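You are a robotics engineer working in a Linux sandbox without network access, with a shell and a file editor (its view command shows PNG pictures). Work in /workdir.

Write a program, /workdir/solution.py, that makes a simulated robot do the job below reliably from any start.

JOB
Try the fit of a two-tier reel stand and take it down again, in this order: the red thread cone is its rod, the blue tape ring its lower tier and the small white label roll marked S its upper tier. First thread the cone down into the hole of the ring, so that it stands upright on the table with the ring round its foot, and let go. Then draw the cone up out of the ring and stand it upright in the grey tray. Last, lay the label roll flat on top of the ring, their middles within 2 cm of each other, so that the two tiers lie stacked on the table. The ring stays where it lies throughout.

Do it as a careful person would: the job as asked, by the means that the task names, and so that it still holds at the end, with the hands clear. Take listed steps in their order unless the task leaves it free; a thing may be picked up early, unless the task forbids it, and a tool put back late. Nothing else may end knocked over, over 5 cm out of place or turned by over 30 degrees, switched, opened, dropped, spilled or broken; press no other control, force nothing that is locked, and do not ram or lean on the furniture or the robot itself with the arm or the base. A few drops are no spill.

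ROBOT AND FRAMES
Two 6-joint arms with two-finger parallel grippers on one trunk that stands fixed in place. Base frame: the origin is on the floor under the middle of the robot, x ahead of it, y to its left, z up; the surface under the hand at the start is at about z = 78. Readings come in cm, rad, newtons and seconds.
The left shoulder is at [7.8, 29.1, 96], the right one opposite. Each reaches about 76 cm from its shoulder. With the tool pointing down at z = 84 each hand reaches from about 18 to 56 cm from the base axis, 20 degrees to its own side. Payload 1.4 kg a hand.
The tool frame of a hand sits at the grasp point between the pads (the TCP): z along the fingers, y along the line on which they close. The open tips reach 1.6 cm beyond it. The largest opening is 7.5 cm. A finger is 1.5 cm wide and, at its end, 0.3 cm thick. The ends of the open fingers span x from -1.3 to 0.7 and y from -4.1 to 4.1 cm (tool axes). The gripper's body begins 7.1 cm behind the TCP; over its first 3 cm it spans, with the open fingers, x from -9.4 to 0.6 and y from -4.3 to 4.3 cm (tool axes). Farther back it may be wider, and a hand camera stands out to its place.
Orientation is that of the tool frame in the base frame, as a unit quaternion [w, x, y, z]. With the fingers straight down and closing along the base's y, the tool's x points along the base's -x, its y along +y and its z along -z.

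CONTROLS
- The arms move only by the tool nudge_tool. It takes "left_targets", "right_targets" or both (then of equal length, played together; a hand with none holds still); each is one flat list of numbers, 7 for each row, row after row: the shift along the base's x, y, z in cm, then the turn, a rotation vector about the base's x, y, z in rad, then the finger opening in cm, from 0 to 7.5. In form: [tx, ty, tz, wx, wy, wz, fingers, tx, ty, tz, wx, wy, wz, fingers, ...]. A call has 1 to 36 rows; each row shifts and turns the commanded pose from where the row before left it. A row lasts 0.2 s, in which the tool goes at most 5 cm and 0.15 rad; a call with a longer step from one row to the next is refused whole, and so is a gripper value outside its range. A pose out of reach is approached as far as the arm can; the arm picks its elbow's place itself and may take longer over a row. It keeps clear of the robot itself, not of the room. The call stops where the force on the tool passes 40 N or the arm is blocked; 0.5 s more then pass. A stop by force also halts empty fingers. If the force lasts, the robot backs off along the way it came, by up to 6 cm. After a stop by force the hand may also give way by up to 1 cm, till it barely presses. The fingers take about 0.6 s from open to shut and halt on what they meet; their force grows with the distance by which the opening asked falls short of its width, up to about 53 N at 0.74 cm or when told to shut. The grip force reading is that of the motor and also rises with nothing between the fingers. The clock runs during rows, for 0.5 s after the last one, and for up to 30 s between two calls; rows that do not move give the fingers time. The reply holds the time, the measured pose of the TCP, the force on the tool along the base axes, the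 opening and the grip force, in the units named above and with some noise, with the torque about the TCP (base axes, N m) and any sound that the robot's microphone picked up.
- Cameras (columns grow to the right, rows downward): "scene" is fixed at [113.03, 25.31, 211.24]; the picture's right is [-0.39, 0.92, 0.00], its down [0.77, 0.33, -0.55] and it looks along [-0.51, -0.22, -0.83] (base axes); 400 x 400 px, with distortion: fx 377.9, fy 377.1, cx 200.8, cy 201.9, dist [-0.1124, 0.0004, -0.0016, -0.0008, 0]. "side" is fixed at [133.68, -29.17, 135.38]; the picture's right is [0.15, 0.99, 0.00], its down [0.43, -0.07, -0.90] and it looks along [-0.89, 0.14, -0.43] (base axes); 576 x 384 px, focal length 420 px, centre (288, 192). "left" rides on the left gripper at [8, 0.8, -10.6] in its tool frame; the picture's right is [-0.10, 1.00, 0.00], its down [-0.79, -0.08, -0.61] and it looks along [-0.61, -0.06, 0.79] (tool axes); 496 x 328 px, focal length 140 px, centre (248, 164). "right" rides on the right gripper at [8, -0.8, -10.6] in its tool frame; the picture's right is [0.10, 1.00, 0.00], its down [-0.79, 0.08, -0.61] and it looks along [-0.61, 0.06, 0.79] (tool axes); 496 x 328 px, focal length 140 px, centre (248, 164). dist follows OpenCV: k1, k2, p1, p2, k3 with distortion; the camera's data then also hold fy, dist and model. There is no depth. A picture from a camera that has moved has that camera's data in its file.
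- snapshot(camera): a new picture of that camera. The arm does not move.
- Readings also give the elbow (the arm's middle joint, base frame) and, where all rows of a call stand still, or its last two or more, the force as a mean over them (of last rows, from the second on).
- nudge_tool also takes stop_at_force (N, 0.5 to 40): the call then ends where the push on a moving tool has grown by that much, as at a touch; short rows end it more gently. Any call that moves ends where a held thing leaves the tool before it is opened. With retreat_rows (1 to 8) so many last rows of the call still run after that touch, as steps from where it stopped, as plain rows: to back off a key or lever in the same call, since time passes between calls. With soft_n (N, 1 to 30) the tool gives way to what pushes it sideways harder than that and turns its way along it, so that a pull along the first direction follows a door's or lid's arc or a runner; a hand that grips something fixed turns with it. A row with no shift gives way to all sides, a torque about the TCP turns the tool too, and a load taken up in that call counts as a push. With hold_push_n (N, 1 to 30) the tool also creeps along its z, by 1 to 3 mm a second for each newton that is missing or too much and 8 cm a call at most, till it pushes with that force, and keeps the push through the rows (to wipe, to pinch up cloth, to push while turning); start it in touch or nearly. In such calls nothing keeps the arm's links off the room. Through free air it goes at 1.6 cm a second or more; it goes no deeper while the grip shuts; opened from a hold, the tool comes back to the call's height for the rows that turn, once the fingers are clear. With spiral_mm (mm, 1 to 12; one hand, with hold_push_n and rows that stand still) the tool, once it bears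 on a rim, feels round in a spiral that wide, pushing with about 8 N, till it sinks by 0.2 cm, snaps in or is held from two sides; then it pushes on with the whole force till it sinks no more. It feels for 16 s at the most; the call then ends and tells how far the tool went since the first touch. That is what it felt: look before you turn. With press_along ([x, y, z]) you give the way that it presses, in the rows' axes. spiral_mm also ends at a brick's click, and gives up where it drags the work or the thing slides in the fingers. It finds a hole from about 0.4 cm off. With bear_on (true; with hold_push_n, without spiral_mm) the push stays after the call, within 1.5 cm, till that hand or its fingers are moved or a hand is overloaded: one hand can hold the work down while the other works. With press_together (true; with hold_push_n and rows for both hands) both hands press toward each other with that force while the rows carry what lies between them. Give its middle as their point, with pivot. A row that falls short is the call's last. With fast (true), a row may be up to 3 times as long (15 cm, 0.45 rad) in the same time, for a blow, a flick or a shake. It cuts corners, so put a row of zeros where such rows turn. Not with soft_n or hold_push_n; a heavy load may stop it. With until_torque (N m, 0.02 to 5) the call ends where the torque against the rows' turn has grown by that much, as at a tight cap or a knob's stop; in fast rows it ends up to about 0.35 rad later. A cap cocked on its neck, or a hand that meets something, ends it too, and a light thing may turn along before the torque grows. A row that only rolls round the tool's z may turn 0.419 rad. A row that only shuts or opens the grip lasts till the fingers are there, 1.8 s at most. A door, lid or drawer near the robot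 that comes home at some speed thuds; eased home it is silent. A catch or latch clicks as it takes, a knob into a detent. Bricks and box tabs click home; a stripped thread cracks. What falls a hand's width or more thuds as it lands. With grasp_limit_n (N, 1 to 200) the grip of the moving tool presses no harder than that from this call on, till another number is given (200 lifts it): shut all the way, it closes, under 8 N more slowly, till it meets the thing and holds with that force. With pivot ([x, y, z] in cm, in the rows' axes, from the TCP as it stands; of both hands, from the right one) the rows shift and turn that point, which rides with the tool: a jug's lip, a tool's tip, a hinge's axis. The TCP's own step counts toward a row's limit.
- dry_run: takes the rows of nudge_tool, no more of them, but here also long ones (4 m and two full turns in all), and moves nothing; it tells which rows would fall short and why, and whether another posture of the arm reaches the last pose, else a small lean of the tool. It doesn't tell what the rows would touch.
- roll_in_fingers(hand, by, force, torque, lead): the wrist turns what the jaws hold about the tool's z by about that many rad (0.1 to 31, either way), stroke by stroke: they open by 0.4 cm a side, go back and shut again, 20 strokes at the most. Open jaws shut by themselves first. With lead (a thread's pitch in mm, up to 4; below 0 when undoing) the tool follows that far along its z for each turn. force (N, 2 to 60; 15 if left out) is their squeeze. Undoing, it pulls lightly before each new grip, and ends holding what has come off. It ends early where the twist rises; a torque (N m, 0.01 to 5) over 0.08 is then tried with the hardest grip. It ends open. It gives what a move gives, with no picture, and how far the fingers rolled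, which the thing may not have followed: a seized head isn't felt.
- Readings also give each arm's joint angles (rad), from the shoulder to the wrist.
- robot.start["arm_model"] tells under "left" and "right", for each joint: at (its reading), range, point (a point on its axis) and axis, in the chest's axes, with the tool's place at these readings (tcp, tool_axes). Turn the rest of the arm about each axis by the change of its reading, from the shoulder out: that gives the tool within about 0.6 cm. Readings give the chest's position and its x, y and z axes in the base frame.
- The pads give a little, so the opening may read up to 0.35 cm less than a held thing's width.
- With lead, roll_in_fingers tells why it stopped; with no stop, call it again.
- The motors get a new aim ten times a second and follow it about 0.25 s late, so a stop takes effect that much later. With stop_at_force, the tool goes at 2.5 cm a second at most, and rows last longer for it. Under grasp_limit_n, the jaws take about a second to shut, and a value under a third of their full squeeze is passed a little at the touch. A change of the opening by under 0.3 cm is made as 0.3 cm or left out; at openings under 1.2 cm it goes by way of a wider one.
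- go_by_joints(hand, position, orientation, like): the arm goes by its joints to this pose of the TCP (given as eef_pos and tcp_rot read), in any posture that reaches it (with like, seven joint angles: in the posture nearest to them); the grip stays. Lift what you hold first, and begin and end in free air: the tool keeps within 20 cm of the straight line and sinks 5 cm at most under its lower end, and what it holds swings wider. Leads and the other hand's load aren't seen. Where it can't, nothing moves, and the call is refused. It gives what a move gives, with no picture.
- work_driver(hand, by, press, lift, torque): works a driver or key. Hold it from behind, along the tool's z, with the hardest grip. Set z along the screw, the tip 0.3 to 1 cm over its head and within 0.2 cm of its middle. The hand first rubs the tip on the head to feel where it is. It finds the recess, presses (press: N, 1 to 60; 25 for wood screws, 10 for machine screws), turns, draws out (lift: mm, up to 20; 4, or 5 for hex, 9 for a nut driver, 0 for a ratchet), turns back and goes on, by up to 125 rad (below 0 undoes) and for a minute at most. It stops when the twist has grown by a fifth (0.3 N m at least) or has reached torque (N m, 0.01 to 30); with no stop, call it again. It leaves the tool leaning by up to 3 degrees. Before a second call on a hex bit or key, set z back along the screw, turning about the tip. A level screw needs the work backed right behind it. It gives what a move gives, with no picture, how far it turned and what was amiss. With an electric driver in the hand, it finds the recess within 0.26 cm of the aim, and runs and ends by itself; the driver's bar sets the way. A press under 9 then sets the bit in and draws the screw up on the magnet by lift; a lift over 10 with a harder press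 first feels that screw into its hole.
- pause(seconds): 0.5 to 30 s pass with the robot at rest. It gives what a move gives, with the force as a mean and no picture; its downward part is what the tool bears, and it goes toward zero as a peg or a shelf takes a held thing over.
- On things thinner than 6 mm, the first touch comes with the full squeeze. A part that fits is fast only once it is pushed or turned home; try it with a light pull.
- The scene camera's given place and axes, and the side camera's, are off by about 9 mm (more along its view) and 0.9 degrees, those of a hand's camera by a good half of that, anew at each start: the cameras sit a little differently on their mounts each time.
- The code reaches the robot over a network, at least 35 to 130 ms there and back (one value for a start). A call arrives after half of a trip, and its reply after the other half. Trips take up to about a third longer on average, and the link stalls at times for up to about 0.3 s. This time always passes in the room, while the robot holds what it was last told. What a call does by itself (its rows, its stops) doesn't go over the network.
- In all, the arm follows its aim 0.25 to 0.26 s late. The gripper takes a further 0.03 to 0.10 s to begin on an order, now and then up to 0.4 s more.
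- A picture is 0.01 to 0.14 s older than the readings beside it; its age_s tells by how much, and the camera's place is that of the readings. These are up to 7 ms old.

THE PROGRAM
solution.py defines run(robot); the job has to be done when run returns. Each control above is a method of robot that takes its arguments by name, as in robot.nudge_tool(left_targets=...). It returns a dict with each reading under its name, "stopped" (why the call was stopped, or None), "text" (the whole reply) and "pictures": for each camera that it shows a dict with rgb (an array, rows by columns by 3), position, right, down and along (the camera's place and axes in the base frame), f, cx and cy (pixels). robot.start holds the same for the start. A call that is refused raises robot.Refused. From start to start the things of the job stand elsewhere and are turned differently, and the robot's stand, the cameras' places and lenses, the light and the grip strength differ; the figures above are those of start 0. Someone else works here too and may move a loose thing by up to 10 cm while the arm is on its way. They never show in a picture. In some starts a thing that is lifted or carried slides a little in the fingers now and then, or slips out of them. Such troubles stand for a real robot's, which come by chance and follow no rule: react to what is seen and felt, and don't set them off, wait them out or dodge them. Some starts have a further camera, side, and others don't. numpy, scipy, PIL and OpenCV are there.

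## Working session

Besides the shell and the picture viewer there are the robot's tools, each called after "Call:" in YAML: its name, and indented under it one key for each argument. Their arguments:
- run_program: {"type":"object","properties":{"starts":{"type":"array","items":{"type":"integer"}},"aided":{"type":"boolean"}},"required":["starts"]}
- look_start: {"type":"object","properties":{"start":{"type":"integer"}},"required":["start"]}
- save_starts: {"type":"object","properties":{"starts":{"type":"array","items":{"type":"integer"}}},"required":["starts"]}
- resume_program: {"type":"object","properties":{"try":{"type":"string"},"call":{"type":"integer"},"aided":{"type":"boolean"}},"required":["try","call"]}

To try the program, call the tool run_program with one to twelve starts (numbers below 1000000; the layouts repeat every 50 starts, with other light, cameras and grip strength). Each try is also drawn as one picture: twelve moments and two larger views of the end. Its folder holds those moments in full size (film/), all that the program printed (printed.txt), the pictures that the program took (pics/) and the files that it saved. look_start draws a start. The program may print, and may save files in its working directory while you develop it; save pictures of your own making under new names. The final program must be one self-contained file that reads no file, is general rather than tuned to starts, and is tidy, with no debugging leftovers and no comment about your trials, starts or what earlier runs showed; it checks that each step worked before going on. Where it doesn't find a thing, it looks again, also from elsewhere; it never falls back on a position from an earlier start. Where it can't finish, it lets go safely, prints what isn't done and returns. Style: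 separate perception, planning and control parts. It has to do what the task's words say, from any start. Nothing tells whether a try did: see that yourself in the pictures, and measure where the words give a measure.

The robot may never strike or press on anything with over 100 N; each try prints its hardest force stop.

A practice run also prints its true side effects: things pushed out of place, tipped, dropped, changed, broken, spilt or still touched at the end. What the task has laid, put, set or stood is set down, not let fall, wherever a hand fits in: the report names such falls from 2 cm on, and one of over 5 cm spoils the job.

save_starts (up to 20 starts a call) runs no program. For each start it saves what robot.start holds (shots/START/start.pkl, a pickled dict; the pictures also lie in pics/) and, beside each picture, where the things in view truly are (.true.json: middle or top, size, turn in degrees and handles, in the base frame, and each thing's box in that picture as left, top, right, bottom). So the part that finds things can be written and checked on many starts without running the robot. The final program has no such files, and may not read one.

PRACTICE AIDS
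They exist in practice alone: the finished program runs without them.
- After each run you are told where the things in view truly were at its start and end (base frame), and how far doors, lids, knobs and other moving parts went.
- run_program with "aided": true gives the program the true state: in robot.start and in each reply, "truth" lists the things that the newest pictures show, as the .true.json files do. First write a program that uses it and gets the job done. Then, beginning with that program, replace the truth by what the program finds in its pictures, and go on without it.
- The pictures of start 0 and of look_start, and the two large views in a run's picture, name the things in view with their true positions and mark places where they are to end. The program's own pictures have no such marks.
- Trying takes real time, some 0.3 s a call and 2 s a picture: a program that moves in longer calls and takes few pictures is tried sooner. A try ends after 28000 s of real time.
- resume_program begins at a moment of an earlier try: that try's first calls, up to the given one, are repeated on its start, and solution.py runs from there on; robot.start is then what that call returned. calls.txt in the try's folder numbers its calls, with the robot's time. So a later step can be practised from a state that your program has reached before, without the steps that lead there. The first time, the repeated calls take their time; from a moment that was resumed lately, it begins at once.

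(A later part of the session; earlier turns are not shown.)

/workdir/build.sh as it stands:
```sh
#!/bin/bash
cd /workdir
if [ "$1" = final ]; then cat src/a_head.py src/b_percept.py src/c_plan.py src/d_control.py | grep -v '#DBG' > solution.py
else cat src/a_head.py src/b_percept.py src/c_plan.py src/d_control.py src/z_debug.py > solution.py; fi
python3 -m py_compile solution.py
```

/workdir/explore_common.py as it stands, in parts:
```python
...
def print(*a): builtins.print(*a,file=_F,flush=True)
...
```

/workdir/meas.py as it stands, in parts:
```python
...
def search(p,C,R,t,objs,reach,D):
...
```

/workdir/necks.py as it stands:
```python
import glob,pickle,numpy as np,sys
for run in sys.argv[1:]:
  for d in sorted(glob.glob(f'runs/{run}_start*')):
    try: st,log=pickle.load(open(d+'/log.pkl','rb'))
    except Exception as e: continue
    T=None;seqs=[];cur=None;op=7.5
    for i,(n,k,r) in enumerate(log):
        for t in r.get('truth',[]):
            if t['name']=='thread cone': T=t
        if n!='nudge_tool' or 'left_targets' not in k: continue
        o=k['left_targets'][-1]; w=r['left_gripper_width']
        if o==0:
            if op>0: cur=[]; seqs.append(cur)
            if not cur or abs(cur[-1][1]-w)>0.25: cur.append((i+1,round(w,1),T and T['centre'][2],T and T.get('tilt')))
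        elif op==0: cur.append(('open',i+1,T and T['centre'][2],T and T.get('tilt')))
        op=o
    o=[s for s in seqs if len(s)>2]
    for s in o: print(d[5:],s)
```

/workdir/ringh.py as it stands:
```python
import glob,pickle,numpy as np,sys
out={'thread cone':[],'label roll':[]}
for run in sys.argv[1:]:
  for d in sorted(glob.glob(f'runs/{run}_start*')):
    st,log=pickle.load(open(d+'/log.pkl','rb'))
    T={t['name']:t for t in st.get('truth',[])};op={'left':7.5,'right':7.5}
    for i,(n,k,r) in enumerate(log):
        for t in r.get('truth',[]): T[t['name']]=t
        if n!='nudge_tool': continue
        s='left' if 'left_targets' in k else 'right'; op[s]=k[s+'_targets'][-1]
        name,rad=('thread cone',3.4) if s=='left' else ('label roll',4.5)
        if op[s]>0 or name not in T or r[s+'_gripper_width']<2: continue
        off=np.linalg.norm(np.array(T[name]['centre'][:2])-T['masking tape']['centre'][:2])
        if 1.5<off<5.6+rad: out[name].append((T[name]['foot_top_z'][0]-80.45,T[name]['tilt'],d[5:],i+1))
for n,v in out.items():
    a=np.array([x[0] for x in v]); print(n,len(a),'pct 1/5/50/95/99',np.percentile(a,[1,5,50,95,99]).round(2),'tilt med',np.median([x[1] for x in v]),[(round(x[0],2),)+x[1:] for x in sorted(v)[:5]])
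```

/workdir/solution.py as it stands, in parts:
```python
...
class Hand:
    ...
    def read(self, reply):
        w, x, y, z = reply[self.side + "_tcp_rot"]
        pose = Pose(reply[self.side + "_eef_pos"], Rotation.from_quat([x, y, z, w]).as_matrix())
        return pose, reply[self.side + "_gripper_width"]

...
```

```bash
cd /workdir && a=$(grep -n "LOOK 4[0-9] " runs/035_start372/out.txt | head -1 | cut -d: -f1); b=$(grep -n "placed" runs/035_start372/out.txt | head -1 | cut -d: -f1); sed -n "$a,${b}p" runs/035_start372/out.txt | grep -v -E "level|saw" | cut -c1-215
```

```text
LOOK 45 left tcp [44.08 10.78 90.31] err [ 0.9 -1.7 -0.6] 0.73 cone* [43.67 10.96 82.85] ax[-0.3  0.2] T[43.5, 10.7] z82.7 t0
 send [ 1.14 -1.02 -0.08] moved [ 1.32 -0.93  0.76] lead [-0.54 -1.14  0.93] F [-4.2, 2.0, -3.0] w 5.46 29.4   t 48.2
LOOK 47 left tcp [45.35  9.83 91.11] err [ 0.9 -1.7 -0.6] 0.73 cone* [45.07  9.91 83.66] ax[-1.4  1.3] T[44.8, 9.8] z83.5 t1
 send [ 2.38 -2.12 -1.72] moved [ 2.44 -2.08 -1.61] lead [-0.61 -1.18  0.82] F [-5.3, 3.2, -1.8] w 5.46 29.6   t 50.7
LOOK 49 left tcp [47.73  7.69 89.52] err [ 0.9 -1.7 -0.6] 0.73 cone* [47.36  7.86 82.06] ax[-0.5  0.6] T[47.2, 7.7] z82.0 t0
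 send [ 4.52 -4.05 -0.18] moved [ 4.67 -4.01 -0.15] lead [-0.76 -1.22  0.79] F [-6.1, 4.6, -2.2] w 5.1 27.9   t 54.7
LOOK 51 left tcp [52.35  3.63 89.41] err [ 0.9 -1.7 -0.6] 0.73 cone* [51.7   4.07 81.45] ax[-2.4  0.9] T[51.4, 4.0] z81.0 t3
guide to_go 0.54 aside 0.0 stall 0.0
 send [0.   0.   0.54] moved [ 0.12 -0.    0.37] lead [-0.89 -1.22  0.96] F [-5.1, 3.0, -2.3] w 5.1 28.3   t 55.6
guide to_go 0.17 aside 0.12 stall 0.0
 send [-0.12  0.    0.17] moved [-0.16 -0.07  0.  ] lead [-0.85 -1.14  1.14] F [-4.4, 3.4, -3.0] w 5.1 27.9   t 56.4
guide to_go 0.17 aside 0.08 stall 0.17
 send [0.04 0.07 0.17] moved [-0.02  0.01  0.07] lead [-0.79 -1.08  1.24] F [-4.1, 3.3, -3.1] w 5.1 28.2   t 57.1
guide to_go 0.1 aside 0.08 stall 0.28
LOOK 55 left tcp [52.23  3.53 89.86] err [ 0.9 -1.7 -0.6] 0.73 cone* [51.55  3.98 81.95] ax[-2.7  1.2] T[51.2, 3.9] z81.5 t3
 send [ 1.37 -1.07  0.03] moved [ 1.6  -0.92  0.43] lead [-1.03 -1.23  0.85] F [-7.6, 5.2, -3.4] w 5.1 28.1   t 58.6
LOOK 57 left tcp [53.78  2.57 90.13] err [ 0.6 -1.8 -0.7] 0.52 cone* [52.96  3.1  82.24] ax[-1.8  0.6] T[52.8, 2.9] z82.0 t2 | ring [56.73 -1.15 78.  ] T[56.7, -1.3] z78.0 t0
 send [ 1.99 -2.21 -0.28] moved [ 2.04 -2.1  -0.35] lead [-1.09 -1.35  0.91] F [-8.0, 5.5, -4.0] w 5.1 28.2   t 60.8
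LOOK 59 left tcp [55.77  0.43 89.64] err [ 0.7 -2.  -0.7] 0.34 cone* [54.95  0.89 81.74] ax[-1.7  1.3] T[54.8, 0.8] z81.6 t2 | ring [56.73 -1.13 78.  ] T[56.7, -1.3] z78.0 t0
 send [ 1.17 -1.7   0.27] moved [ 1.13 -1.66 -0.54] lead [-1.05 -1.38  1.73] F [-9.4, 6.4, -3.2] w 4.83 28.2   t 63.0
LOOK 61 left tcp [56.83 -1.27 89.14] err [ 0.8 -2.3 -0.5] 0.37 cone* [56.48 -1.09 80.97] ax[-6.6  4.3] T[55.7, -0.7] z80.5 t8 | ring [56.78 -1.26 78.  ] T[56.7, -1.3] z78.0 t0
LOOK 62 left tcp [56.84 -1.28 89.16] err [ 0.8 -2.4 -0.4] 0.37 cone* [56.5  -1.11 81.  ] ax[-6.9  4.6] T[55.7, -0.7] z80.5 t8 | ring [56.81 -1.29 78.  ] T[56.7, -1.3] z78.0 t0
guide to_go 3.01 aside 0.52 stall 0.0
 send [ 0.43 -0.29 -0.06] moved [ 0.88 -0.13  1.03] lead [-1.5  -1.55  0.64] F [-7.3, 5.4, -3.3] w 4.83 28.8   t 64.0
LOOK 64 left tcp [57.61 -1.52 90.07] err [ 0.7 -2.5 -0.7] 0.2 cone* [57.34 -1.34 81.92] ax[-7.4  4.5] T[56.5, -1.9] z81.1 t8 | ring [56.93 -0.47 78.  ] T[56.7, -1.3] z78.0 t0
guide to_go 3.93 aside 0.79 stall 1.09
 send [-0.22  0.76 -0.6 ] moved [-0.58  0.49 -1.87] lead [-1.13 -1.27  1.8 ] F [-3.0, 1.5, -2.2] w 4.83 28.5   t 65.2
LOOK 66 left tcp [56.96 -1.05 88.13] err [ 0.9 -2.5 -0.6] 0.07 cone* [56.38 -0.68 80.01] ax[-5.2  3.1] T[55.6, -1.4] z79.6 t5 | roll [ 46.54 -17.96  78.  ] T[46.0, -18.9] z78.0 t0 | ring [57.05 -0.31 78.  ] T[56.7, 
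guide to_go 1.99 aside 0.72 stall 0.0
 send [ 0.55  0.46 -1.5 ] moved [ 0.36  0.26 -1.94] lead [-0.94 -1.08  1.8 ] F [9.0, -5.3, -1.2] w 4.83 28.2   t 66.7
LOOK 68 left tcp [57.26 -0.84 86.36] err [ 0.8 -2.5 -0.6] 0.2 cone* [56.75 -0.53 78.24] ax[-5.7  3.6] T[55.9, -0.6] z77.9 t6 | roll [ 46.35 -18.19  78.  ] T[46.0, -18.9] z78.0 t0 | ring [56.86 -0.8  78.  ] T[56.6, -
guide to_go 0.24 aside 0.26 stall 0.0
 send [ 0.06 -0.26 -0.24] moved [ 0.09 -0.04 -0.14] lead [-0.96 -1.29  1.7 ] F [6.9, -4.1, -0.6] w 4.83 28.3   t 67.6
LOOK 70 left tcp [57.32 -0.92 86.3 ] err [ 0.8 -2.6 -0.6] 0.25 cone* [56.82 -0.63 78.19] ax[-5.9  3.7] T[56.0, -0.6] z77.8 t6 | roll [ 46.35 -18.31  78.  ] T[46.0, -18.9] z78.0 t0 | ring [56.87 -0.87 78.  ] T[56.6, 
guide to_go 0.19 aside 0.24 stall 0.1
 send [ 0.02 -0.24 -0.19] moved [ 0.2  -0.14  0.03] lead [-1.15 -1.39  1.48] F [11.3, -6.9, 0.4] w 4.83 28.5   t 68.7
LOOK 72 left tcp [57.44 -1.11 86.4 ] err [ 0.8 -2.6 -0.6] 0.27 cone* [57.03 -0.86 78.28] ax[-6.4  4. ] T[56.2, -0.8] z77.8 t6 | roll [ 46.27 -18.43  78.  ] T[46.0, -18.9] z78.0 t0 | ring [56.83 -0.97 78.  ] T[56.6, 
guide to_go 0.28 aside 0.21 stall 0.32
 send [-0.15 -0.15 -0.28] moved [0.27 0.03 0.48] lead [-1.56 -1.57  0.71] F [-10.8, 6.2, -2.9] w 4.83 27.8   t 69.6
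LOOK 74 left tcp [57.64 -1.12 86.91] err [ 0.8 -2.6 -0.7] 0.26 cone* [57.3  -0.84 78.79] ax[-7.   3.7] T[56.5, -0.8] z78.3 t7 | roll [ 46.23 -18.41  78.  ] T[46.0, -18.9] z78.0 t0 | ring [56.77 -0.9  78.  ] T[56.6, 
guide to_go 0.8 aside 0.41 stall 1.09
 send [-0.41 -0.07 -0.8 ] moved [-0.07 -0.22 -0.61] lead [-1.8  -1.42  0.53] F [12.2, -6.9, 1.2] w 4.83 27.7   t 70.8
LOOK 76 left tcp [57.51 -1.37 86.34] err [ 0.8 -2.7 -0.6] 0.31 cone* [57.16 -1.12 78.23] ax[-6.9  4. ] T[56.4, -0.8] z77.8 t6 | roll [ 46.03 -18.56  78.  ] T[46.0, -18.9] z78.0 t0 | ring [56.69 -1.16 78.  ] T[56.6, 
guide to_go 0.24 aside 0.37 stall 0.0
 send [-0.36 -0.08 -0.24] moved [-0.02  0.04  0.01] lead [-1.8  -1.54  0.28] F [3.6, -1.2, -0.8] w 4.83 28.3   t 71.7
LOOK 78 left tcp [57.4  -1.38 86.36] err [ 0.9 -2.7 -0.5] 0.33 cone* [57.05 -1.12 78.25] ax[-6.9  3.9] T[56.3, -0.8] z77.8 t6 | roll [ 45.99 -18.58  78.  ] T[46.0, -18.9] z78.0 t0 | ring [56.67 -1.18 78.  ] T[56.6, 
guide to_go 0.26 aside 0.28 stall 0.25
 send [-0.27 -0.1  -0.26] moved [-0.06  0.06 -0.06] lead [-1.8  -1.7   0.08] F [-8.4, 6.1, -1.5] w 4.83 28.7   t 72.6
LOOK 80 left tcp [57.29 -1.37 86.36] err [ 0.9 -2.7 -0.4] 0.34 cone* [56.89 -1.1  78.26] ax[-6.5  3.9] T[56.2, -0.8] z77.8 t6 | roll [ 45.99 -18.61  78.  ] T[46.0, -18.9] z78.0 t0 | ring [56.68 -1.17 78.  ] T[56.6, 
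guide to_go 0.26 aside 0.17 stall 0.45
 send [-0.14 -0.1  -0.26] moved [0.01 0.13 0.02] lead [-1.8 -1.8 -0.2] F [-7.4, 6.4, -0.4] w 4.83 28.3   t 73.5
LOOK 82 left tcp [57.27 -1.29 86.38] err [ 0.8 -2.7 -0.5] 0.3 cone* [56.8  -0.95 78.28] ax[-6.1  3.4] T[56.1, -0.9] z77.8 t5 | roll [ 46.09 -18.57  78.  ] T[46.0, -18.9] z78.0 t0 | ring [56.72 -1.01 78.  ] T[56.6, -
guide to_go 0.28 aside 0.08 stall 0.73
 send [-0.08 -0.01 -0.28] moved [ 0.08 -0.18 -0.15] lead [-1.8  -1.63 -0.33] F [6.9, -3.8, 3.4] w 4.83 27.9   t 74.3
LOOK 84 left tcp [57.26 -1.52 86.28] err [ 0.8 -2.8 -0.5] 0.33 cone* [56.83 -1.23 78.19] ax[-6.4  3.8] T[56.2, -0.9] z77.8 t5 | roll [ 45.93 -18.59  78.  ] T[46.0, -18.9] z78.0 t0 | ring [56.62 -1.18 78.  ] T[56.6, 
guide to_go 0.2 aside 0.18 stall 0.85
 send [-0.17  0.05 -0.2 ] moved [ 0.02 -0.02 -0.05] lead [-1.8  -1.56 -0.47] F [7.0, -3.3, 3.6] w 4.8 28.3   t 75.2
LOOK 86 left tcp [57.22 -1.57 86.29] err [ 0.8 -2.8 -0.4] 0.36 cone* [56.82 -1.3  78.21] ax[-6.6  3.9] T[56.2, -0.9] z77.8 t5 | roll [ 45.88 -18.59  78.  ] T[46.0, -18.9] z78.0 t0 | ring [56.62 -1.25 78.  ] T[56.6, 
guide to_go 0.21 aside 0.14 stall 1.0
 send [-0.13  0.03 -0.21] moved [ 0.06  0.06 -0.03] lead [-1.8  -1.6  -0.65] F [-9.0, 6.4, -0.3] w 4.8 28.0   t 76.1
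LOOK 88 left tcp [57.22 -1.53 86.3 ] err [ 0.8 -2.8 -0.4] 0.38 cone* [56.82 -1.26 78.23] ax[-6.6  4. ] T[56.1, -0.9] z77.8 t5 | roll [ 45.9  -18.58  78.  ] T[46.0, -18.9] z78.0 t0 | ring [56.64 -1.21 78.  ] T[56.6, 
guide to_go 0.23 aside 0.12 stall 1.18
 send [-0.11  0.02 -0.23] moved [ 0.08  0.07 -0.06] lead [-1.8  -1.64 -0.83] F [-7.8, 5.8, 1.2] w 4.8 28.0   t 77.0
 send [0.   0.   1.08] moved [-0.49  0.19  0.05] lead [-1.31 -1.8   0.21] F [-8.6, 5.9, -2.0] w 4.8 28.5   t 78.0
touch at 0.17
 send [0. 0. 0.] moved [-0.09 -0.1   0.12] lead [-1.22 -1.7   0.09] F [-6.5, 5.1, -0.8] w 7.5 0.2   t 79.3
 send [-2.37  1.51  4.14] moved [-2.59  1.32  2.96] lead [-1.   -1.51  1.27] F [4.6, -2.2, -0.6] w 7.5 0.1   t 82.2
 send [-3.39  2.12  4.  ] moved [-3.16  2.02  4.24] lead [-1.23 -1.41  1.03] F [5.2, -3.3, 1.4] w 7.5 0.1   t 84.0
 send [-2.47  4.    3.36] moved [-2.62  3.65  3.6 ] lead [-1.08 -1.06  0.79] F [7.4, -4.4, 2.5] w 7.5 0.0   t 84.9
LOOK 95 left tcp [48.28  5.59 97.24] err [ 0.8 -2.8 -0.4] 0.38 cone [55.73 -0.27 78.  ] T[55.9, -1.0] z78.0 t0 | ring [56.34 -0.52 78.  ] T[56.2, -1.1] z78.0 t0
placed? True [-0.61  0.25]
```

Call:
run_program:
  starts: [380,381,382,383,384,385,386,387,388,389,35,36]
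  aided: true

```text
start 380: the program ran to its end; ended at 199 s after 194 calls; force stops 0; side effects: none; picture: runs/036_start380/film.png
truly, at the start (base frame, cm): thread cone middle [33.1, 3.9, 83.9], turned -65.0 degrees; olive table leaf top [41.5, -13.0, 78.0], turned -90.0 degrees; label tray top [47.7, 8.9, 78.4], turned -101.0 degrees; label roll middle [40.1, -28.9, 80.9], turned 7.0 degrees; masking tape middle [41.5, -11.2, 79.2], turned -90.0 degrees; sorting tray middle [47.7, 8.9, 80.0], turned -101.0 degrees; shirt back panel middle [69.0, -19.1, 78.3], its own corners [[59.4, 9.8, 78.3], [60.0, -47.5, 78.2], [63.8, -45.6, 78.4], [71.1, -3.0, 78.5]], 57% lying open
truly, at the end (base frame, cm): thread cone middle [47.9, 9.6, 84.3], turned -48.0 degrees; olive table leaf top [41.5, -13.0, 78.0], turned -90.0 degrees; label tray top [47.7, 8.9, 78.4], turned -101.0 degrees; label roll middle [41.3, -11.0, 83.4], turned 33.0 degrees; masking tape middle [41.4, -11.1, 79.2], turned -90.0 degrees

start 381: the program ran to its end; ended at 244 s after 251 calls; force stops 0; side effects: none; picture: runs/036_start381/film.png
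truly, at the start (base frame, cm): thread cone middle [41.5, 15.7, 83.9], turned -22.0 degrees; olive table leaf top [46.5, -8.0, 78.0], turned -90.0 degrees; label tray top [55.9, 33.9, 78.4], turned 57.0 degrees; label roll middle [49.9, -30.4, 80.9], turned 117.0 degrees; masking tape middle [56.1, 0.5, 79.2], turned -90.0 degrees; sorting tray middle [55.9, 33.9, 80.0], turned 57.0 degrees
truly, at the end (base frame, cm): thread cone middle [55.9, 33.8, 84.3], turned 6.0 degrees; olive table leaf top [46.5, -8.0, 78.0], turned -90.0 degrees; label tray top [55.9, 33.9, 78.4], turned 57.0 degrees; label roll middle [56.0, 0.6, 83.4], turned 157.0 degrees; masking tape middle [56.0, 0.5, 79.2], turned -90.0 degrees; sorting tray middle [55.9, 33.9, 80.0], turned 57.0 degrees
Trying again: the label roll has slipped out of the fingers.

start 382: the program ran to its end; ended at 216 s after 198 calls; force stops 0; side effects: none; picture: runs/036_start382/film.png
truly, at the start (base frame, cm): thread cone middle [47.5, 19.2, 83.9], turned -73.0 degrees; olive table leaf top [51.5, -8.0, 78.0], turned -90.0 degrees; label tray top [57.2, 33.7, 78.4], turned 3.0 degrees; label roll middle [61.6, -32.3, 80.9], turned 54.0 degrees; masking tape middle [49.7, -2.7, 79.2], turned -90.0 degrees; sorting tray middle [57.2, 33.7, 80.0], turned 3.0 degrees
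truly, at the end (base frame, cm): thread cone middle [57.6, 34.4, 84.3], turned -55.0 degrees; olive table leaf top [51.5, -8.0, 78.0], turned -90.0 degrees; label tray top [57.2, 33.7, 78.4], turned 3.0 degrees; label roll middle [50.0, -3.1, 83.4], turned 90.0 degrees; masking tape middle [49.7, -2.7, 79.2], turned -90.0 degrees; sorting tray middle [57.2, 33.7, 80.0], turned 3.0 degrees
truly, parts that move: iron heat dial turns from 0 (shut) to 240 (open) degrees: 180 at the start, 180 to 180 on the way, 180 at the end

start 383: the program ran to its end; ended at 218 s after 212 calls; force stops 0; side effects: none; picture: runs/036_start383/film.png
truly, at the start (base frame, cm): thread cone middle [41.5, 2.9, 83.9], turned 129.0 degrees; olive table leaf top [51.5, -13.0, 78.0], turned -90.0 degrees; label tray top [46.9, 22.2, 78.4], turned -101.0 degrees; label roll middle [58.7, -37.4, 80.9], turned -62.0 degrees; masking tape middle [46.0, -13.9, 79.2], turned -90.0 degrees; sorting tray middle [46.9, 22.2, 80.0], turned -101.0 degrees
truly, at the end (base frame, cm): thread cone middle [46.4, 20.8, 84.3], turned 154.0 degrees; olive table leaf top [51.5, -13.0, 78.0], turned -90.0 degrees; label tray top [46.9, 22.2, 78.4], turned -101.0 degrees; label roll middle [46.2, -14.1, 83.4], turned -31.0 degrees; masking tape middle [45.9, -13.7, 79.2], turned -90.0 degrees; sorting tray middle [46.9, 22.2, 80.0], turned -101.0 degrees

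start 384: the program ran to its end; ended at 263 s after 264 calls; force stops 0; side effects: none; picture: runs/036_start384/film.png
truly, at the start (base frame, cm): thread cone middle [52.1, 11.7, 83.9], turned 153.0 degrees; olive table leaf top [46.5, -8.0, 78.0], turned -90.0 degrees; label tray top [56.5, 35.0, 78.4], turned -78.0 degrees; label roll middle [54.5, -25.2, 80.9], turned 105.0 degrees; masking tape middle [56.5, -4.5, 79.2], turned -90.0 degrees; sorting tray middle [56.5, 35.0, 80.0], turned -78.0 degrees
truly, at the end (base frame, cm): thread cone middle [56.6, 35.1, 84.3], turned -175.0 degrees; olive table leaf top [46.5, -8.0, 78.0], turned -90.0 degrees; label tray top [56.5, 35.0, 78.4], turned -78.0 degrees; label roll middle [57.3, -4.8, 83.4], turned 127.0 degrees; masking tape middle [56.6, -4.6, 79.2], turned -90.0 degrees; sorting tray middle [56.5, 35.0, 80.0], turned -78.0 degrees
Trying again: the thread cone has slipped out of the fingers.
Trying again: the thread cone has slipped out of the fingers.

start 385: the program ran to its end; ended at 191 s after 191 calls; force stops 0; side effects: none; picture: runs/036_start385/film.png
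truly, at the start (base frame, cm): thread cone middle [39.7, -0.7, 83.9], turned 160.0 degrees; olive table leaf top [46.5, -8.0, 78.0], turned -90.0 degrees; label tray top [46.8, 21.8, 78.4], turned 0.0 degrees; label roll middle [56.8, -31.8, 80.9], turned 74.0 degrees; masking tape middle [56.7, -5.6, 79.2], turned -90.0 degrees; sorting tray middle [46.8, 21.8, 80.0], turned 0.0 degrees
truly, at the end (base frame, cm): thread cone middle [47.2, 22.0, 84.3], turned -172.0 degrees; olive table leaf top [46.5, -8.0, 78.0], turned -90.0 degrees; label tray top [46.8, 21.8, 78.4], turned 0.0 degrees; label roll middle [56.8, -5.5, 83.4], turned 102.0 degrees; masking tape middle [56.7, -5.6, 79.2], turned -90.0 degrees; sorting tray middle [46.8, 21.8, 80.0], turned 0.0 degrees
truly, parts that move: iron heat dial turns from 0 (shut) to 240 (open) degrees: 180 at the start, 180 to 180 on the way, 180 at the end

start 386: the program ran to its end; ended at 207 s after 202 calls; force stops 0; side effects: none; picture: runs/036_start386/film.png
truly, at the start (base frame, cm): thread cone middle [37.4, 22.1, 83.9], turned 41.0 degrees; olive table leaf top [46.5, -8.0, 78.0], turned -90.0 degrees; label tray top [55.7, 34.6, 78.4], turned -115.0 degrees; label roll middle [48.0, -33.6, 80.9], turned 96.0 degrees; masking tape middle [41.9, -6.0, 79.2], turned -90.0 degrees; sorting tray middle [55.7, 34.6, 80.0], turned -115.0 degrees
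truly, at the end (base frame, cm): thread cone middle [56.9, 36.1, 84.3], turned 62.0 degrees; olive table leaf top [46.5, -8.0, 78.0], turned -90.0 degrees; label tray top [55.7, 34.6, 78.4], turned -115.0 degrees; label roll middle [42.5, -6.3, 83.4], turned 137.0 degrees; masking tape middle [41.9, -6.0, 79.2], turned -90.0 degrees; sorting tray middle [55.7, 34.6, 80.0], turned -115.0 degrees

start 387: the program ran to its end; ended at 200 s after 204 calls; force stops 0; side effects: none; picture: runs/036_start387/film.png
truly, at the start (base frame, cm): thread cone middle [44.1, 11.0, 83.9], turned -60.0 degrees; olive table leaf top [51.5, -13.0, 78.0], turned -90.0 degrees; label tray top [60.0, 17.0, 78.4], turned -90.0 degrees; label roll middle [61.0, -31.6, 80.9], turned 61.0 degrees; masking tape middle [49.8, -9.9, 79.2], turned -90.0 degrees
truly, at the end (base frame, cm): thread cone middle [60.8, 16.7, 84.3], turned -42.0 degrees; olive table leaf top [51.5, -13.0, 78.0], turned -90.0 degrees; label tray top [60.0, 17.0, 78.4], turned -90.0 degrees; label roll middle [49.9, -9.7, 83.4], turned 87.0 degrees; masking tape middle [49.8, -9.9, 79.2], turned -90.0 degrees

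start 388: the program ran to its end; ended at 213 s after 205 calls; force stops 0; side effects: none; picture: runs/036_start388/film.png
truly, at the start (base frame, cm): thread cone middle [31.8, 8.9, 83.9], turned 121.0 degrees; olive table leaf top [41.5, -13.0, 78.0], turned -90.0 degrees; label tray top [44.1, 26.3, 78.4], turned 105.0 degrees; label roll middle [46.8, -30.0, 80.9], turned 77.0 degrees; masking tape middle [51.8, -4.8, 79.2], turned -90.0 degrees; sorting tray middle [44.1, 26.3, 80.0], turned 105.0 degrees; shirt back panel middle [69.0, -19.1, 78.3], its own corners [[59.4, 9.8, 78.3], [60.0, -47.5, 78.2], [63.8, -45.6, 78.4], [71.1, -3.0, 78.5]], 57% lying open
truly, at the end (base frame, cm): thread cone middle [44.3, 26.9, 84.3], turned 155.0 degrees; olive table leaf top [41.5, -13.0, 78.0], turned -90.0 degrees; label tray top [44.1, 26.3, 78.4], turned 105.0 degrees; label roll middle [51.8, -4.7, 83.4], turned 106.0 degrees; masking tape middle [51.7, -4.8, 79.2], turned -90.0 degrees; sorting tray middle [44.1, 26.3, 80.0], turned 105.0 degrees

start 389: the program ran to its end; ended at 200 s after 193 calls; force stops 0; side effects: none; picture: runs/036_start389/film.png
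truly, at the start (base frame, cm): thread cone middle [44.8, 17.8, 83.9], turned -122.0 degrees; olive table leaf top [41.5, -3.0, 78.0], turned -90.0 degrees; label tray top [51.4, 36.3, 78.4], turned 49.0 degrees; label roll middle [46.8, -32.7, 80.9], turned 91.0 degrees; masking tape middle [40.4, 1.2, 79.2], turned -90.0 degrees; sorting tray middle [51.4, 36.3, 80.0], turned 49.0 degrees
truly, at the end (base frame, cm): thread cone middle [51.1, 35.8, 84.3], turned -96.0 degrees; olive table leaf top [41.5, -3.0, 78.0], turned -90.0 degrees; label tray top [51.4, 36.3, 78.4], turned 49.0 degrees; label roll middle [40.9, 1.0, 83.4], turned 136.0 degrees; masking tape middle [40.4, 1.2, 79.2], turned -90.0 degrees; sorting tray middle [51.4, 36.3, 80.0], turned 49.0 degrees

start 35: the program ran to its end; ended at 199 s after 181 calls; force stops 0; side effects: none; picture: runs/036_start35/film.png
truly, at the start (base frame, cm): thread cone middle [39.7, -0.7, 83.9], turned 160.0 degrees; olive table leaf top [46.5, -8.0, 78.0], turned -90.0 degrees; label tray top [46.8, 21.8, 78.4], turned 0.0 degrees; label roll middle [56.8, -31.8, 80.9], turned 74.0 degrees; masking tape middle [56.7, -5.6, 79.2], turned -90.0 degrees; sorting tray middle [46.8, 21.8, 80.0], turned 0.0 degrees
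truly, at the end (base frame, cm): thread cone middle [46.8, 22.3, 84.3], turned -169.0 degrees; olive table leaf top [46.5, -8.0, 78.0], turned -90.0 degrees; label tray top [46.8, 21.8, 78.4], turned 0.0 degrees; label roll middle [56.7, -5.4, 83.4], turned 102.0 degrees; masking tape middle [56.5, -5.5, 79.2], turned -90.0 degrees; sorting tray middle [46.8, 21.8, 80.0], turned 0.0 degrees
truly, parts that move: iron heat dial turns from 0 (shut) to 240 (open) degrees: 180 at the start, 180 to 180 on the way, 180 at the end

start 36: the program ran to its end; ended at 199 s after 190 calls; force stops 0; side effects: none; picture: runs/036_start36/film.png
truly, at the start (base frame, cm): thread cone middle [37.4, 22.1, 83.9], turned 41.0 degrees; olive table leaf top [46.5, -8.0, 78.0], turned -90.0 degrees; label tray top [55.7, 34.6, 78.4], turned -115.0 degrees; label roll middle [48.0, -33.6, 80.9], turned 96.0 degrees; masking tape middle [41.9, -6.0, 79.2], turned -90.0 degrees; sorting tray middle [55.7, 34.6, 80.0], turned -115.0 degrees
truly, at the end (base frame, cm): thread cone middle [57.4, 35.5, 84.3], turned 61.0 degrees; olive table leaf top [46.5, -8.0, 78.0], turned -90.0 degrees; label tray top [55.7, 34.6, 78.4], turned -115.0 degrees; label roll middle [41.8, -5.9, 83.4], turned 137.0 degrees; masking tape middle [41.9, -6.0, 79.2], turned -90.0 degrees; sorting tray middle [55.7, 34.6, 80.0], turned -115.0 degrees
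```

```bash
cd /workdir && python3 trayh.py 036; python3 ringh.py 036; python3 summ.py 036; python3 audit.py 036; python3 necks.py 035 036
```

```text
036_start35 exp 4 5.4:1.3 -0.2:1.4 -5.7:1.5 -6.5:0.6 -6.5:0.3 -6.5:0.1 -6.4:-0.5 -6.5:-1.2 -6.4:-2.7
036_start36 exp 0 3.9:1.6 -2.7:1.0 -5.7:0.8 -5.5:-2.0 -5.8:-3.6
036_start380 exp 0 6.4:-4.0 6.5:-3.7 6.4:-3.0 6.3:-1.8 6.4:-0.6 6.2:0.5 6.2:0.9 5.2:1.2 3.4:0.9
036_start381 exp 3 6.0:1.1 0.3:1.0 -2.6:0.9 -5.7:1.5 -6.3:1.4 -7.0:-0.8 -6.8:-1.5 -6.4:-2.0 -6.8:-3.1
036_start382 exp 0 5.7:1.5 -0.0:1.1 -4.8:1.0 -6.3:0.9 -6.3:0.2 -6.3:-0.1 -6.3:-0.8 -6.3:-1.8 -6.3:-3.2
036_start383 exp 0 5.6:1.3 -0.2:1.2 -4.9:1.1 -5.1:1.2 -6.5:1.2 -6.6:0.4 -6.9:0.2 -6.8:-0.1 -6.8:-0.4
036_start384 exp 6 5.5:0.9 -0.4:1.1 -6.0:1.5 -6.8:1.5 -6.7:1.0 -6.9:0.1 -6.8:-0.5 -6.9:-1.3 -6.9:-2.6
036_start385 exp 3 3.8:1.3 -2.1:1.5 -5.0:1.3 -6.3:1.2 -6.7:0.5 -6.7:0.5 -6.7:0.1 -6.7:-0.7 -6.7:-1.6
036_start386 exp 0 4.1:1.3 -2.2:1.3 -7.0:0.8 -6.7:0.8 -6.5:-0.1 -6.3:-0.6 -6.8:-1.9 -6.3:-2.5 -6.5:-3.4
036_start387 exp 2 5.2:0.9 -0.1:1.2 -5.4:0.2 -5.4:0.6 -5.4:1.0 -6.6:1.4 -6.3:1.5 -5.5:0.9 -6.3:-0.5
036_start388 exp 0 5.9:1.2 -0.1:1.2 -6.3:1.3 -6.5:-1.5 -6.3:-1.5 -6.1:-1.5 -6.5:-0.9 -6.6:0.3 -6.5:1.1
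036_start389 exp 0 4.1:1.0 -1.4:1.2 -3.2:0.9 -4.5:0.5 -6.0:-0.3 -6.9:-0.7 -6.8:-1.1 -6.7:-1.4 -6.7:-2.6
over wall: clearance mean 1.14 sd 0.17 min 0.9 max 1.5 | inside: max fall 5.1, >5: 5 of 43 exposure mean 1.6 s
thread cone 52 pct 1/5/50/95/99 [0.7  0.86 2.   3.05 3.74] tilt med 1.0 [(0.65, 1, '036_start387', 89), (0.75, 2, '036_start383', 90), (0.75, 3, '036_start381', 102), (0.95, 1, '036_start383', 36), (0.95, 1, '036_start387', 91)]
label roll 18 pct 1/5/50/95/99 [1.27 1.33 1.45 1.98 2.12] tilt med 0.0 [(1.25, 1, '036_start381', 226), (1.35, 0, '036_start380', 169), (1.35, 0, '036_start389', 171), (1.35, 1, '036_start36', 167), (1.35, 1, '036_start384', 238)]
036_start35 181  ringmove 0.2 roll-ring 0.2 z83.4 t0 m0.93 T36 P+[1.08-0.76] T43 P+[-0.030.08] m0.96 T26 P+[0.120.05]
036_start36 190  ringmove 0.0 roll-ring 0.1 z83.4 t0 m0.88 T24 P+[0.51-0.69] T24 P+[0.090.36] m0.99 T24 P+[0.020.19]
036_start380 194  ringmove 0.1 roll-ring 0.1 z83.4 t0 m0.91 T24 P+[-0.710.79] T24 P+[0.390.3] m0.96 T24 P+[-0.120.05]
036_start381 251  ringmove 0.1 roll-ring 0.1 z83.4 t0 m0.98 T39 P+[-0.590.49] T27 P+[-0.30.77] m0.96 T27 !the label roll has slipped out of the fingers T32 P+[-0.050.02]
036_start382 198  ringmove 0.0 roll-ring 0.5 z83.4 t0 m0.94 T24 P+[-0.520.21] T24 P+[-0.25-0.24] m0.98 T27 P+[0.4-0.34]
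036_start383 212  ringmove 0.2 roll-ring 0.5 z83.4 t0 m0.97 T38 P+[-0.420.52] T31 P+[0.370.92] m0.95 T24 P+[0.34-0.44]
036_start384 264  ringmove 0.2 roll-ring 0.7 z83.4 t0 m0.94 T37 P+[-0.410.13] T37 !the thread cone has slipped out of the fingers T38 !the thread cone has slipped out of the fingers T38 P+[0.060.55] m0.95 T26 hanging? [57.06 -4.9  81.59] 0.84 1.1 P+[0.68-0.29]
036_start385 191  ringmove 0.0 roll-ring 0.1 z83.4 t0 m0.92 T36 P+[-0.010.11] T40 P+[-0.610.23] m0.96 T26 P+[0.030.03]
036_start386 202  ringmove 0.0 roll-ring 0.7 z83.4 t0 m0.9 T24 P+[-0.480.29] T24 P+[0.340.98] m0.98 T24 P+[0.72-0.25]
036_start387 204  ringmove 0.0 roll-ring 0.2 z83.4 t0 m0.98 T39 P+[-0.460.37] T29 P+[0.280.37] m1.0 T25 P+[0.160.13]
036_start388 205  ringmove 0.1 roll-ring 0.1 z83.4 t0 m0.93 T28 P+[-0.340.26] T30 P+[0.560.54] m0.97 T24 P+[0.030.04]
036_start389 193  ringmove 0.0 roll-ring 0.5 z83.4 t0 m0.97 T24 P+[-0.25-0.14] T24 P+[-0.29-0.03] m0.96 T24 P+[0.43-0.36]
036_start35 Fmax 17 tray 0.0 | cone rel drop0.2 t0 off0.0 z83.9 ; cone rel drop0.5 t0 ; roll rel drop0.1 t0 off0.2 z83.4
036_start36 Fmax 9 tray 0.0 | cone rel drop0.1 t0 off0.1 z83.9 ; cone rel drop0.0 t0 ; roll rel drop0.1 t0 off0.1 z83.4
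036_start380 Fmax 15 tray 0.0 | cone rel drop0.1 t0 off0.4 z83.9 ; cone rel drop0.3 t0 ; roll rel drop0.1 t0 off0.1 z83.4
036_start381 Fmax 16 tray 0.0 | cone rel drop0.1 t0 off0.1 z83.9 ; cone rel drop0.0 t0 ; roll FELL/SLID 1.6@177 ; roll rel drop0.0 t0 ; roll rel drop0.0 t0 off0.1 z83.4
036_start382 Fmax 15 tray 0.0 | cone rel drop0.1 t0 off0.2 z83.9 ; cone rel drop0.0 t0 ; roll rel drop0.1 t0 off0.6 z83.4
036_start383 Fmax 16 tray 0.0 | cone rel drop0.1 t0 off0.2 z83.9 ; cone rel drop0.5 t0 ; roll rel drop0.1 t0 off0.6 z83.4
036_start384 Fmax 18 tray 0.0 | cone rel drop0.1 t0 off0.2 z83.9 ; cone FELL/SLID 2.9@85 ; cone rel drop0.0 t0 off0.3 z83.9 ; cone FELL/SLID 3.9@120 ; cone rel drop0.6 t0 off0.4 z83.9 ; cone rel drop0.3 t0 ; roll rel drop0.0 t0 off0.8 z83.4 ; roll ROSE-OPEN 1.0@249
036_start385 Fmax 17 tray 0.0 | cone rel drop0.0 t0 off0.2 z83.9 ; cone rel drop0.2 t0 ; roll rel drop0.0 t0 off0.1 z83.4
036_start386 Fmax 13 tray 0.0 | cone rel drop0.1 t0 off0.2 z83.9 ; cone rel drop0.0 t0 ; roll rel drop0.0 t0 off0.7 z83.4
036_start387 Fmax 17 tray 0.0 | cone rel drop0.2 t0 off0.1 z83.9 ; cone FELL/SLID 0.7@106 ; cone rel drop0.2 t0 ; roll rel drop0.0 t0 off0.2 z83.4
036_start388 Fmax 15 tray 0.0 | cone rel drop0.1 t0 off0.1 z83.9 ; cone rel drop0.3 t0 ; roll rel drop0.0 t0 off0.1 z83.4
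036_start389 Fmax 8 tray 0.0 | cone rel drop0.0 t0 off0.3 z83.9 ; cone rel drop0.2 t0 ; roll rel drop0.0 t0 off0.6 z83.4
035_start372 [(35, 5.5, 83.9, 0), (50, 5.1, 87.1, 3), (60, 4.8, 87.0, 8), ('open', 91, 83.9, 0)]
036_start384 [(76, 5.4, 83.9, 0), (85, 1.0, 83.9, 0), ('open', 86, 83.9, 0)]
036_start384 [(108, 5.5, 83.9, 0), (115, 5.0, 84.5, 0), (120, 4.6, 84.5, 15), ('open', 121, 83.9, 0)]
036_start387 [(79, 5.6, 83.9, 0), (106, 5.3, 88.2, 1), ('open', 130, 84.3, 0)]
```

```bash
cd /workdir && ./build.sh final && python3 - <<'E'
import ast,collections,re
src=open('/workdir/solution.py').read()
t=ast.parse(src)
names=collections.Counter(re.findall(r'[A-Za-z_][A-Za-z_0-9]*',src))
defs=set()
for n in ast.walk(t):
    if isinstance(n,(ast.FunctionDef,ast.ClassDef)): defs.add(n.name)
    elif isinstance(n,ast.Name) and isinstance(n.ctx,ast.Store): defs.add(n.id)
    elif isinstance(n,ast.Attribute) and isinstance(n.ctx,ast.Store): defs.add(n.attr)
    elif isinstance(n,ast.arg): defs.add(n.arg)
    elif isinstance(n,ast.alias): defs.add(n.asname or n.name)
print("once:",[d for d in defs if names[d]<2])
for f in ast.walk(t):
    if isinstance(f,ast.FunctionDef):
        st={n.id for n in ast.walk(f) if isinstance(n,ast.Name) and isinstance(n.ctx,ast.Store)}|{a.arg for a in f.args.args}
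        ld={n.id for n in ast.walk(f) if isinstance(n,ast.Name) and isinstance(n.ctx,ast.Load)}
        u=st-ld-{'_','self'}
        if u: print(f.name,u)
print(max(map(len,src.splitlines())), bool(re.search(r'\n\n\n\n',src)), bool(re.search(r' +\n',src)))
E
grep -n -i -E "trace|DBG|truth|start[0-9]|trial|debug|open\(|pickle|imwrite|probe:" solution.py; diff final_033.py solution.py; cp solution.py final_037.py; rm -rf src_037; cp -r src src_037
```

```text
once: ['__matmul__', '_eye']
120 False False
522a523,527
> def credibility(fit):
>     """A leaning pose has to fit clearly better than an upright one, as it can hide its foot behind a nearer thing."""
>     return fit.merit * (0.85 if fit.pose.lean > 2 * LEANING else 1.0)
> 
> 
533c538
<     return max(filter(None, fits), key=lambda fit: fit.merit, default=None)
---
>     return max(filter(None, fits), key=credibility, default=None)
727a733
> TRAY_CLEARANCE = 0.75                    # less over the tray's high wall, to keep a fall short if the load slips
880a887,892
> def has_room(thing, place, poses):
>     """Whether a thing can be set down at this place clear of all others."""
>     return all(gaps(other, pose, place[None])[0] > thing.radius + 1.5
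>                for other, pose in poses.items() if other is not thing)
> 
> 
882c894
<     """The lowest height of a carried thing's foot that clears all that stands along its way."""
---
>     """The least height at which a carried thing clears all that stands along its way."""
884,885c896,900
<     return CLEARANCE + max([TABLE_Z] + [pose.position[2] + other.height for other, pose in poses.items()
<                                         if other is not thing and gaps(other, pose, way).min() < thing.radius + 3.5])
---
>     heights = [TABLE_Z + CLEARANCE]
>     for other, pose in poses.items():
>         if other is not thing and gaps(other, pose, way).min() < thing.radius + 3.5:
>             heights.append(pose.position[2] + other.height + (TRAY_CLEARANCE if other is TRAY else CLEARANCE))
>     return max(heights)
927a943
>         self.least_width = 0.0        # of a sound grip on it
1040c1056,1057
<         self.held, self.grip, self.origin = thing, self.tool.inverse() @ pose, pose.position
---
>         self.held, self.grip = thing, self.tool.inverse() @ pose
>         self.origin, self.least_width = pose.position, widths[0]
1184,1186c1201,1211
<     def carry(self, hand, place_now, *wanted):
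<         """Lift the load just clear of what stands along the way, and take it over a place in short legs."""
<         z, leg = TABLE_Z, FIRST_LEG
---
>     def check_hold(self, hand):
>         """If the load has slid to the fingertips, set it down for a new grip as soon as there is room below."""
>         thing, foot = hand.held, hand.load.position
>         if hand.width < hand.least_width and (norm(foot - hand.origin) < 2.0 or has_room(thing, foot, self.poses)):
>             hand.set_down()
>             hand.held = None
>             raise Setback(f"the {thing.name} has slid to the fingertips")
> 
>     def carry(self, hand, place_now, *wanted, near=1.0):
>         """Keep the load just clear of what stands along the way, and take it over a place in short legs."""
>         leg = FIRST_LEG
1190c1215
<             if norm(way) < 1.0:
---
>             if norm(way) < near:
1192,1193c1217,1219
<             z = max(z, carry_height(hand.held, foot, place, self.poses))
<             if foot[2] < z - 0.8:
---
>             self.check_hold(hand)
>             z = carry_height(hand.held, foot, place, self.poses) + foot[2] - hand.held.lowest(hand.load)
>             if foot[2] < z - 0.5:
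1246c1272
<             hand.lift(1.5)
---
>             hand.lift(1.0)
1275c1301
<                     self.carry(hand, lambda: self.poses[base].position)
---
>                     self.carry(hand, lambda: self.poses[base].position, near=2.0)
```

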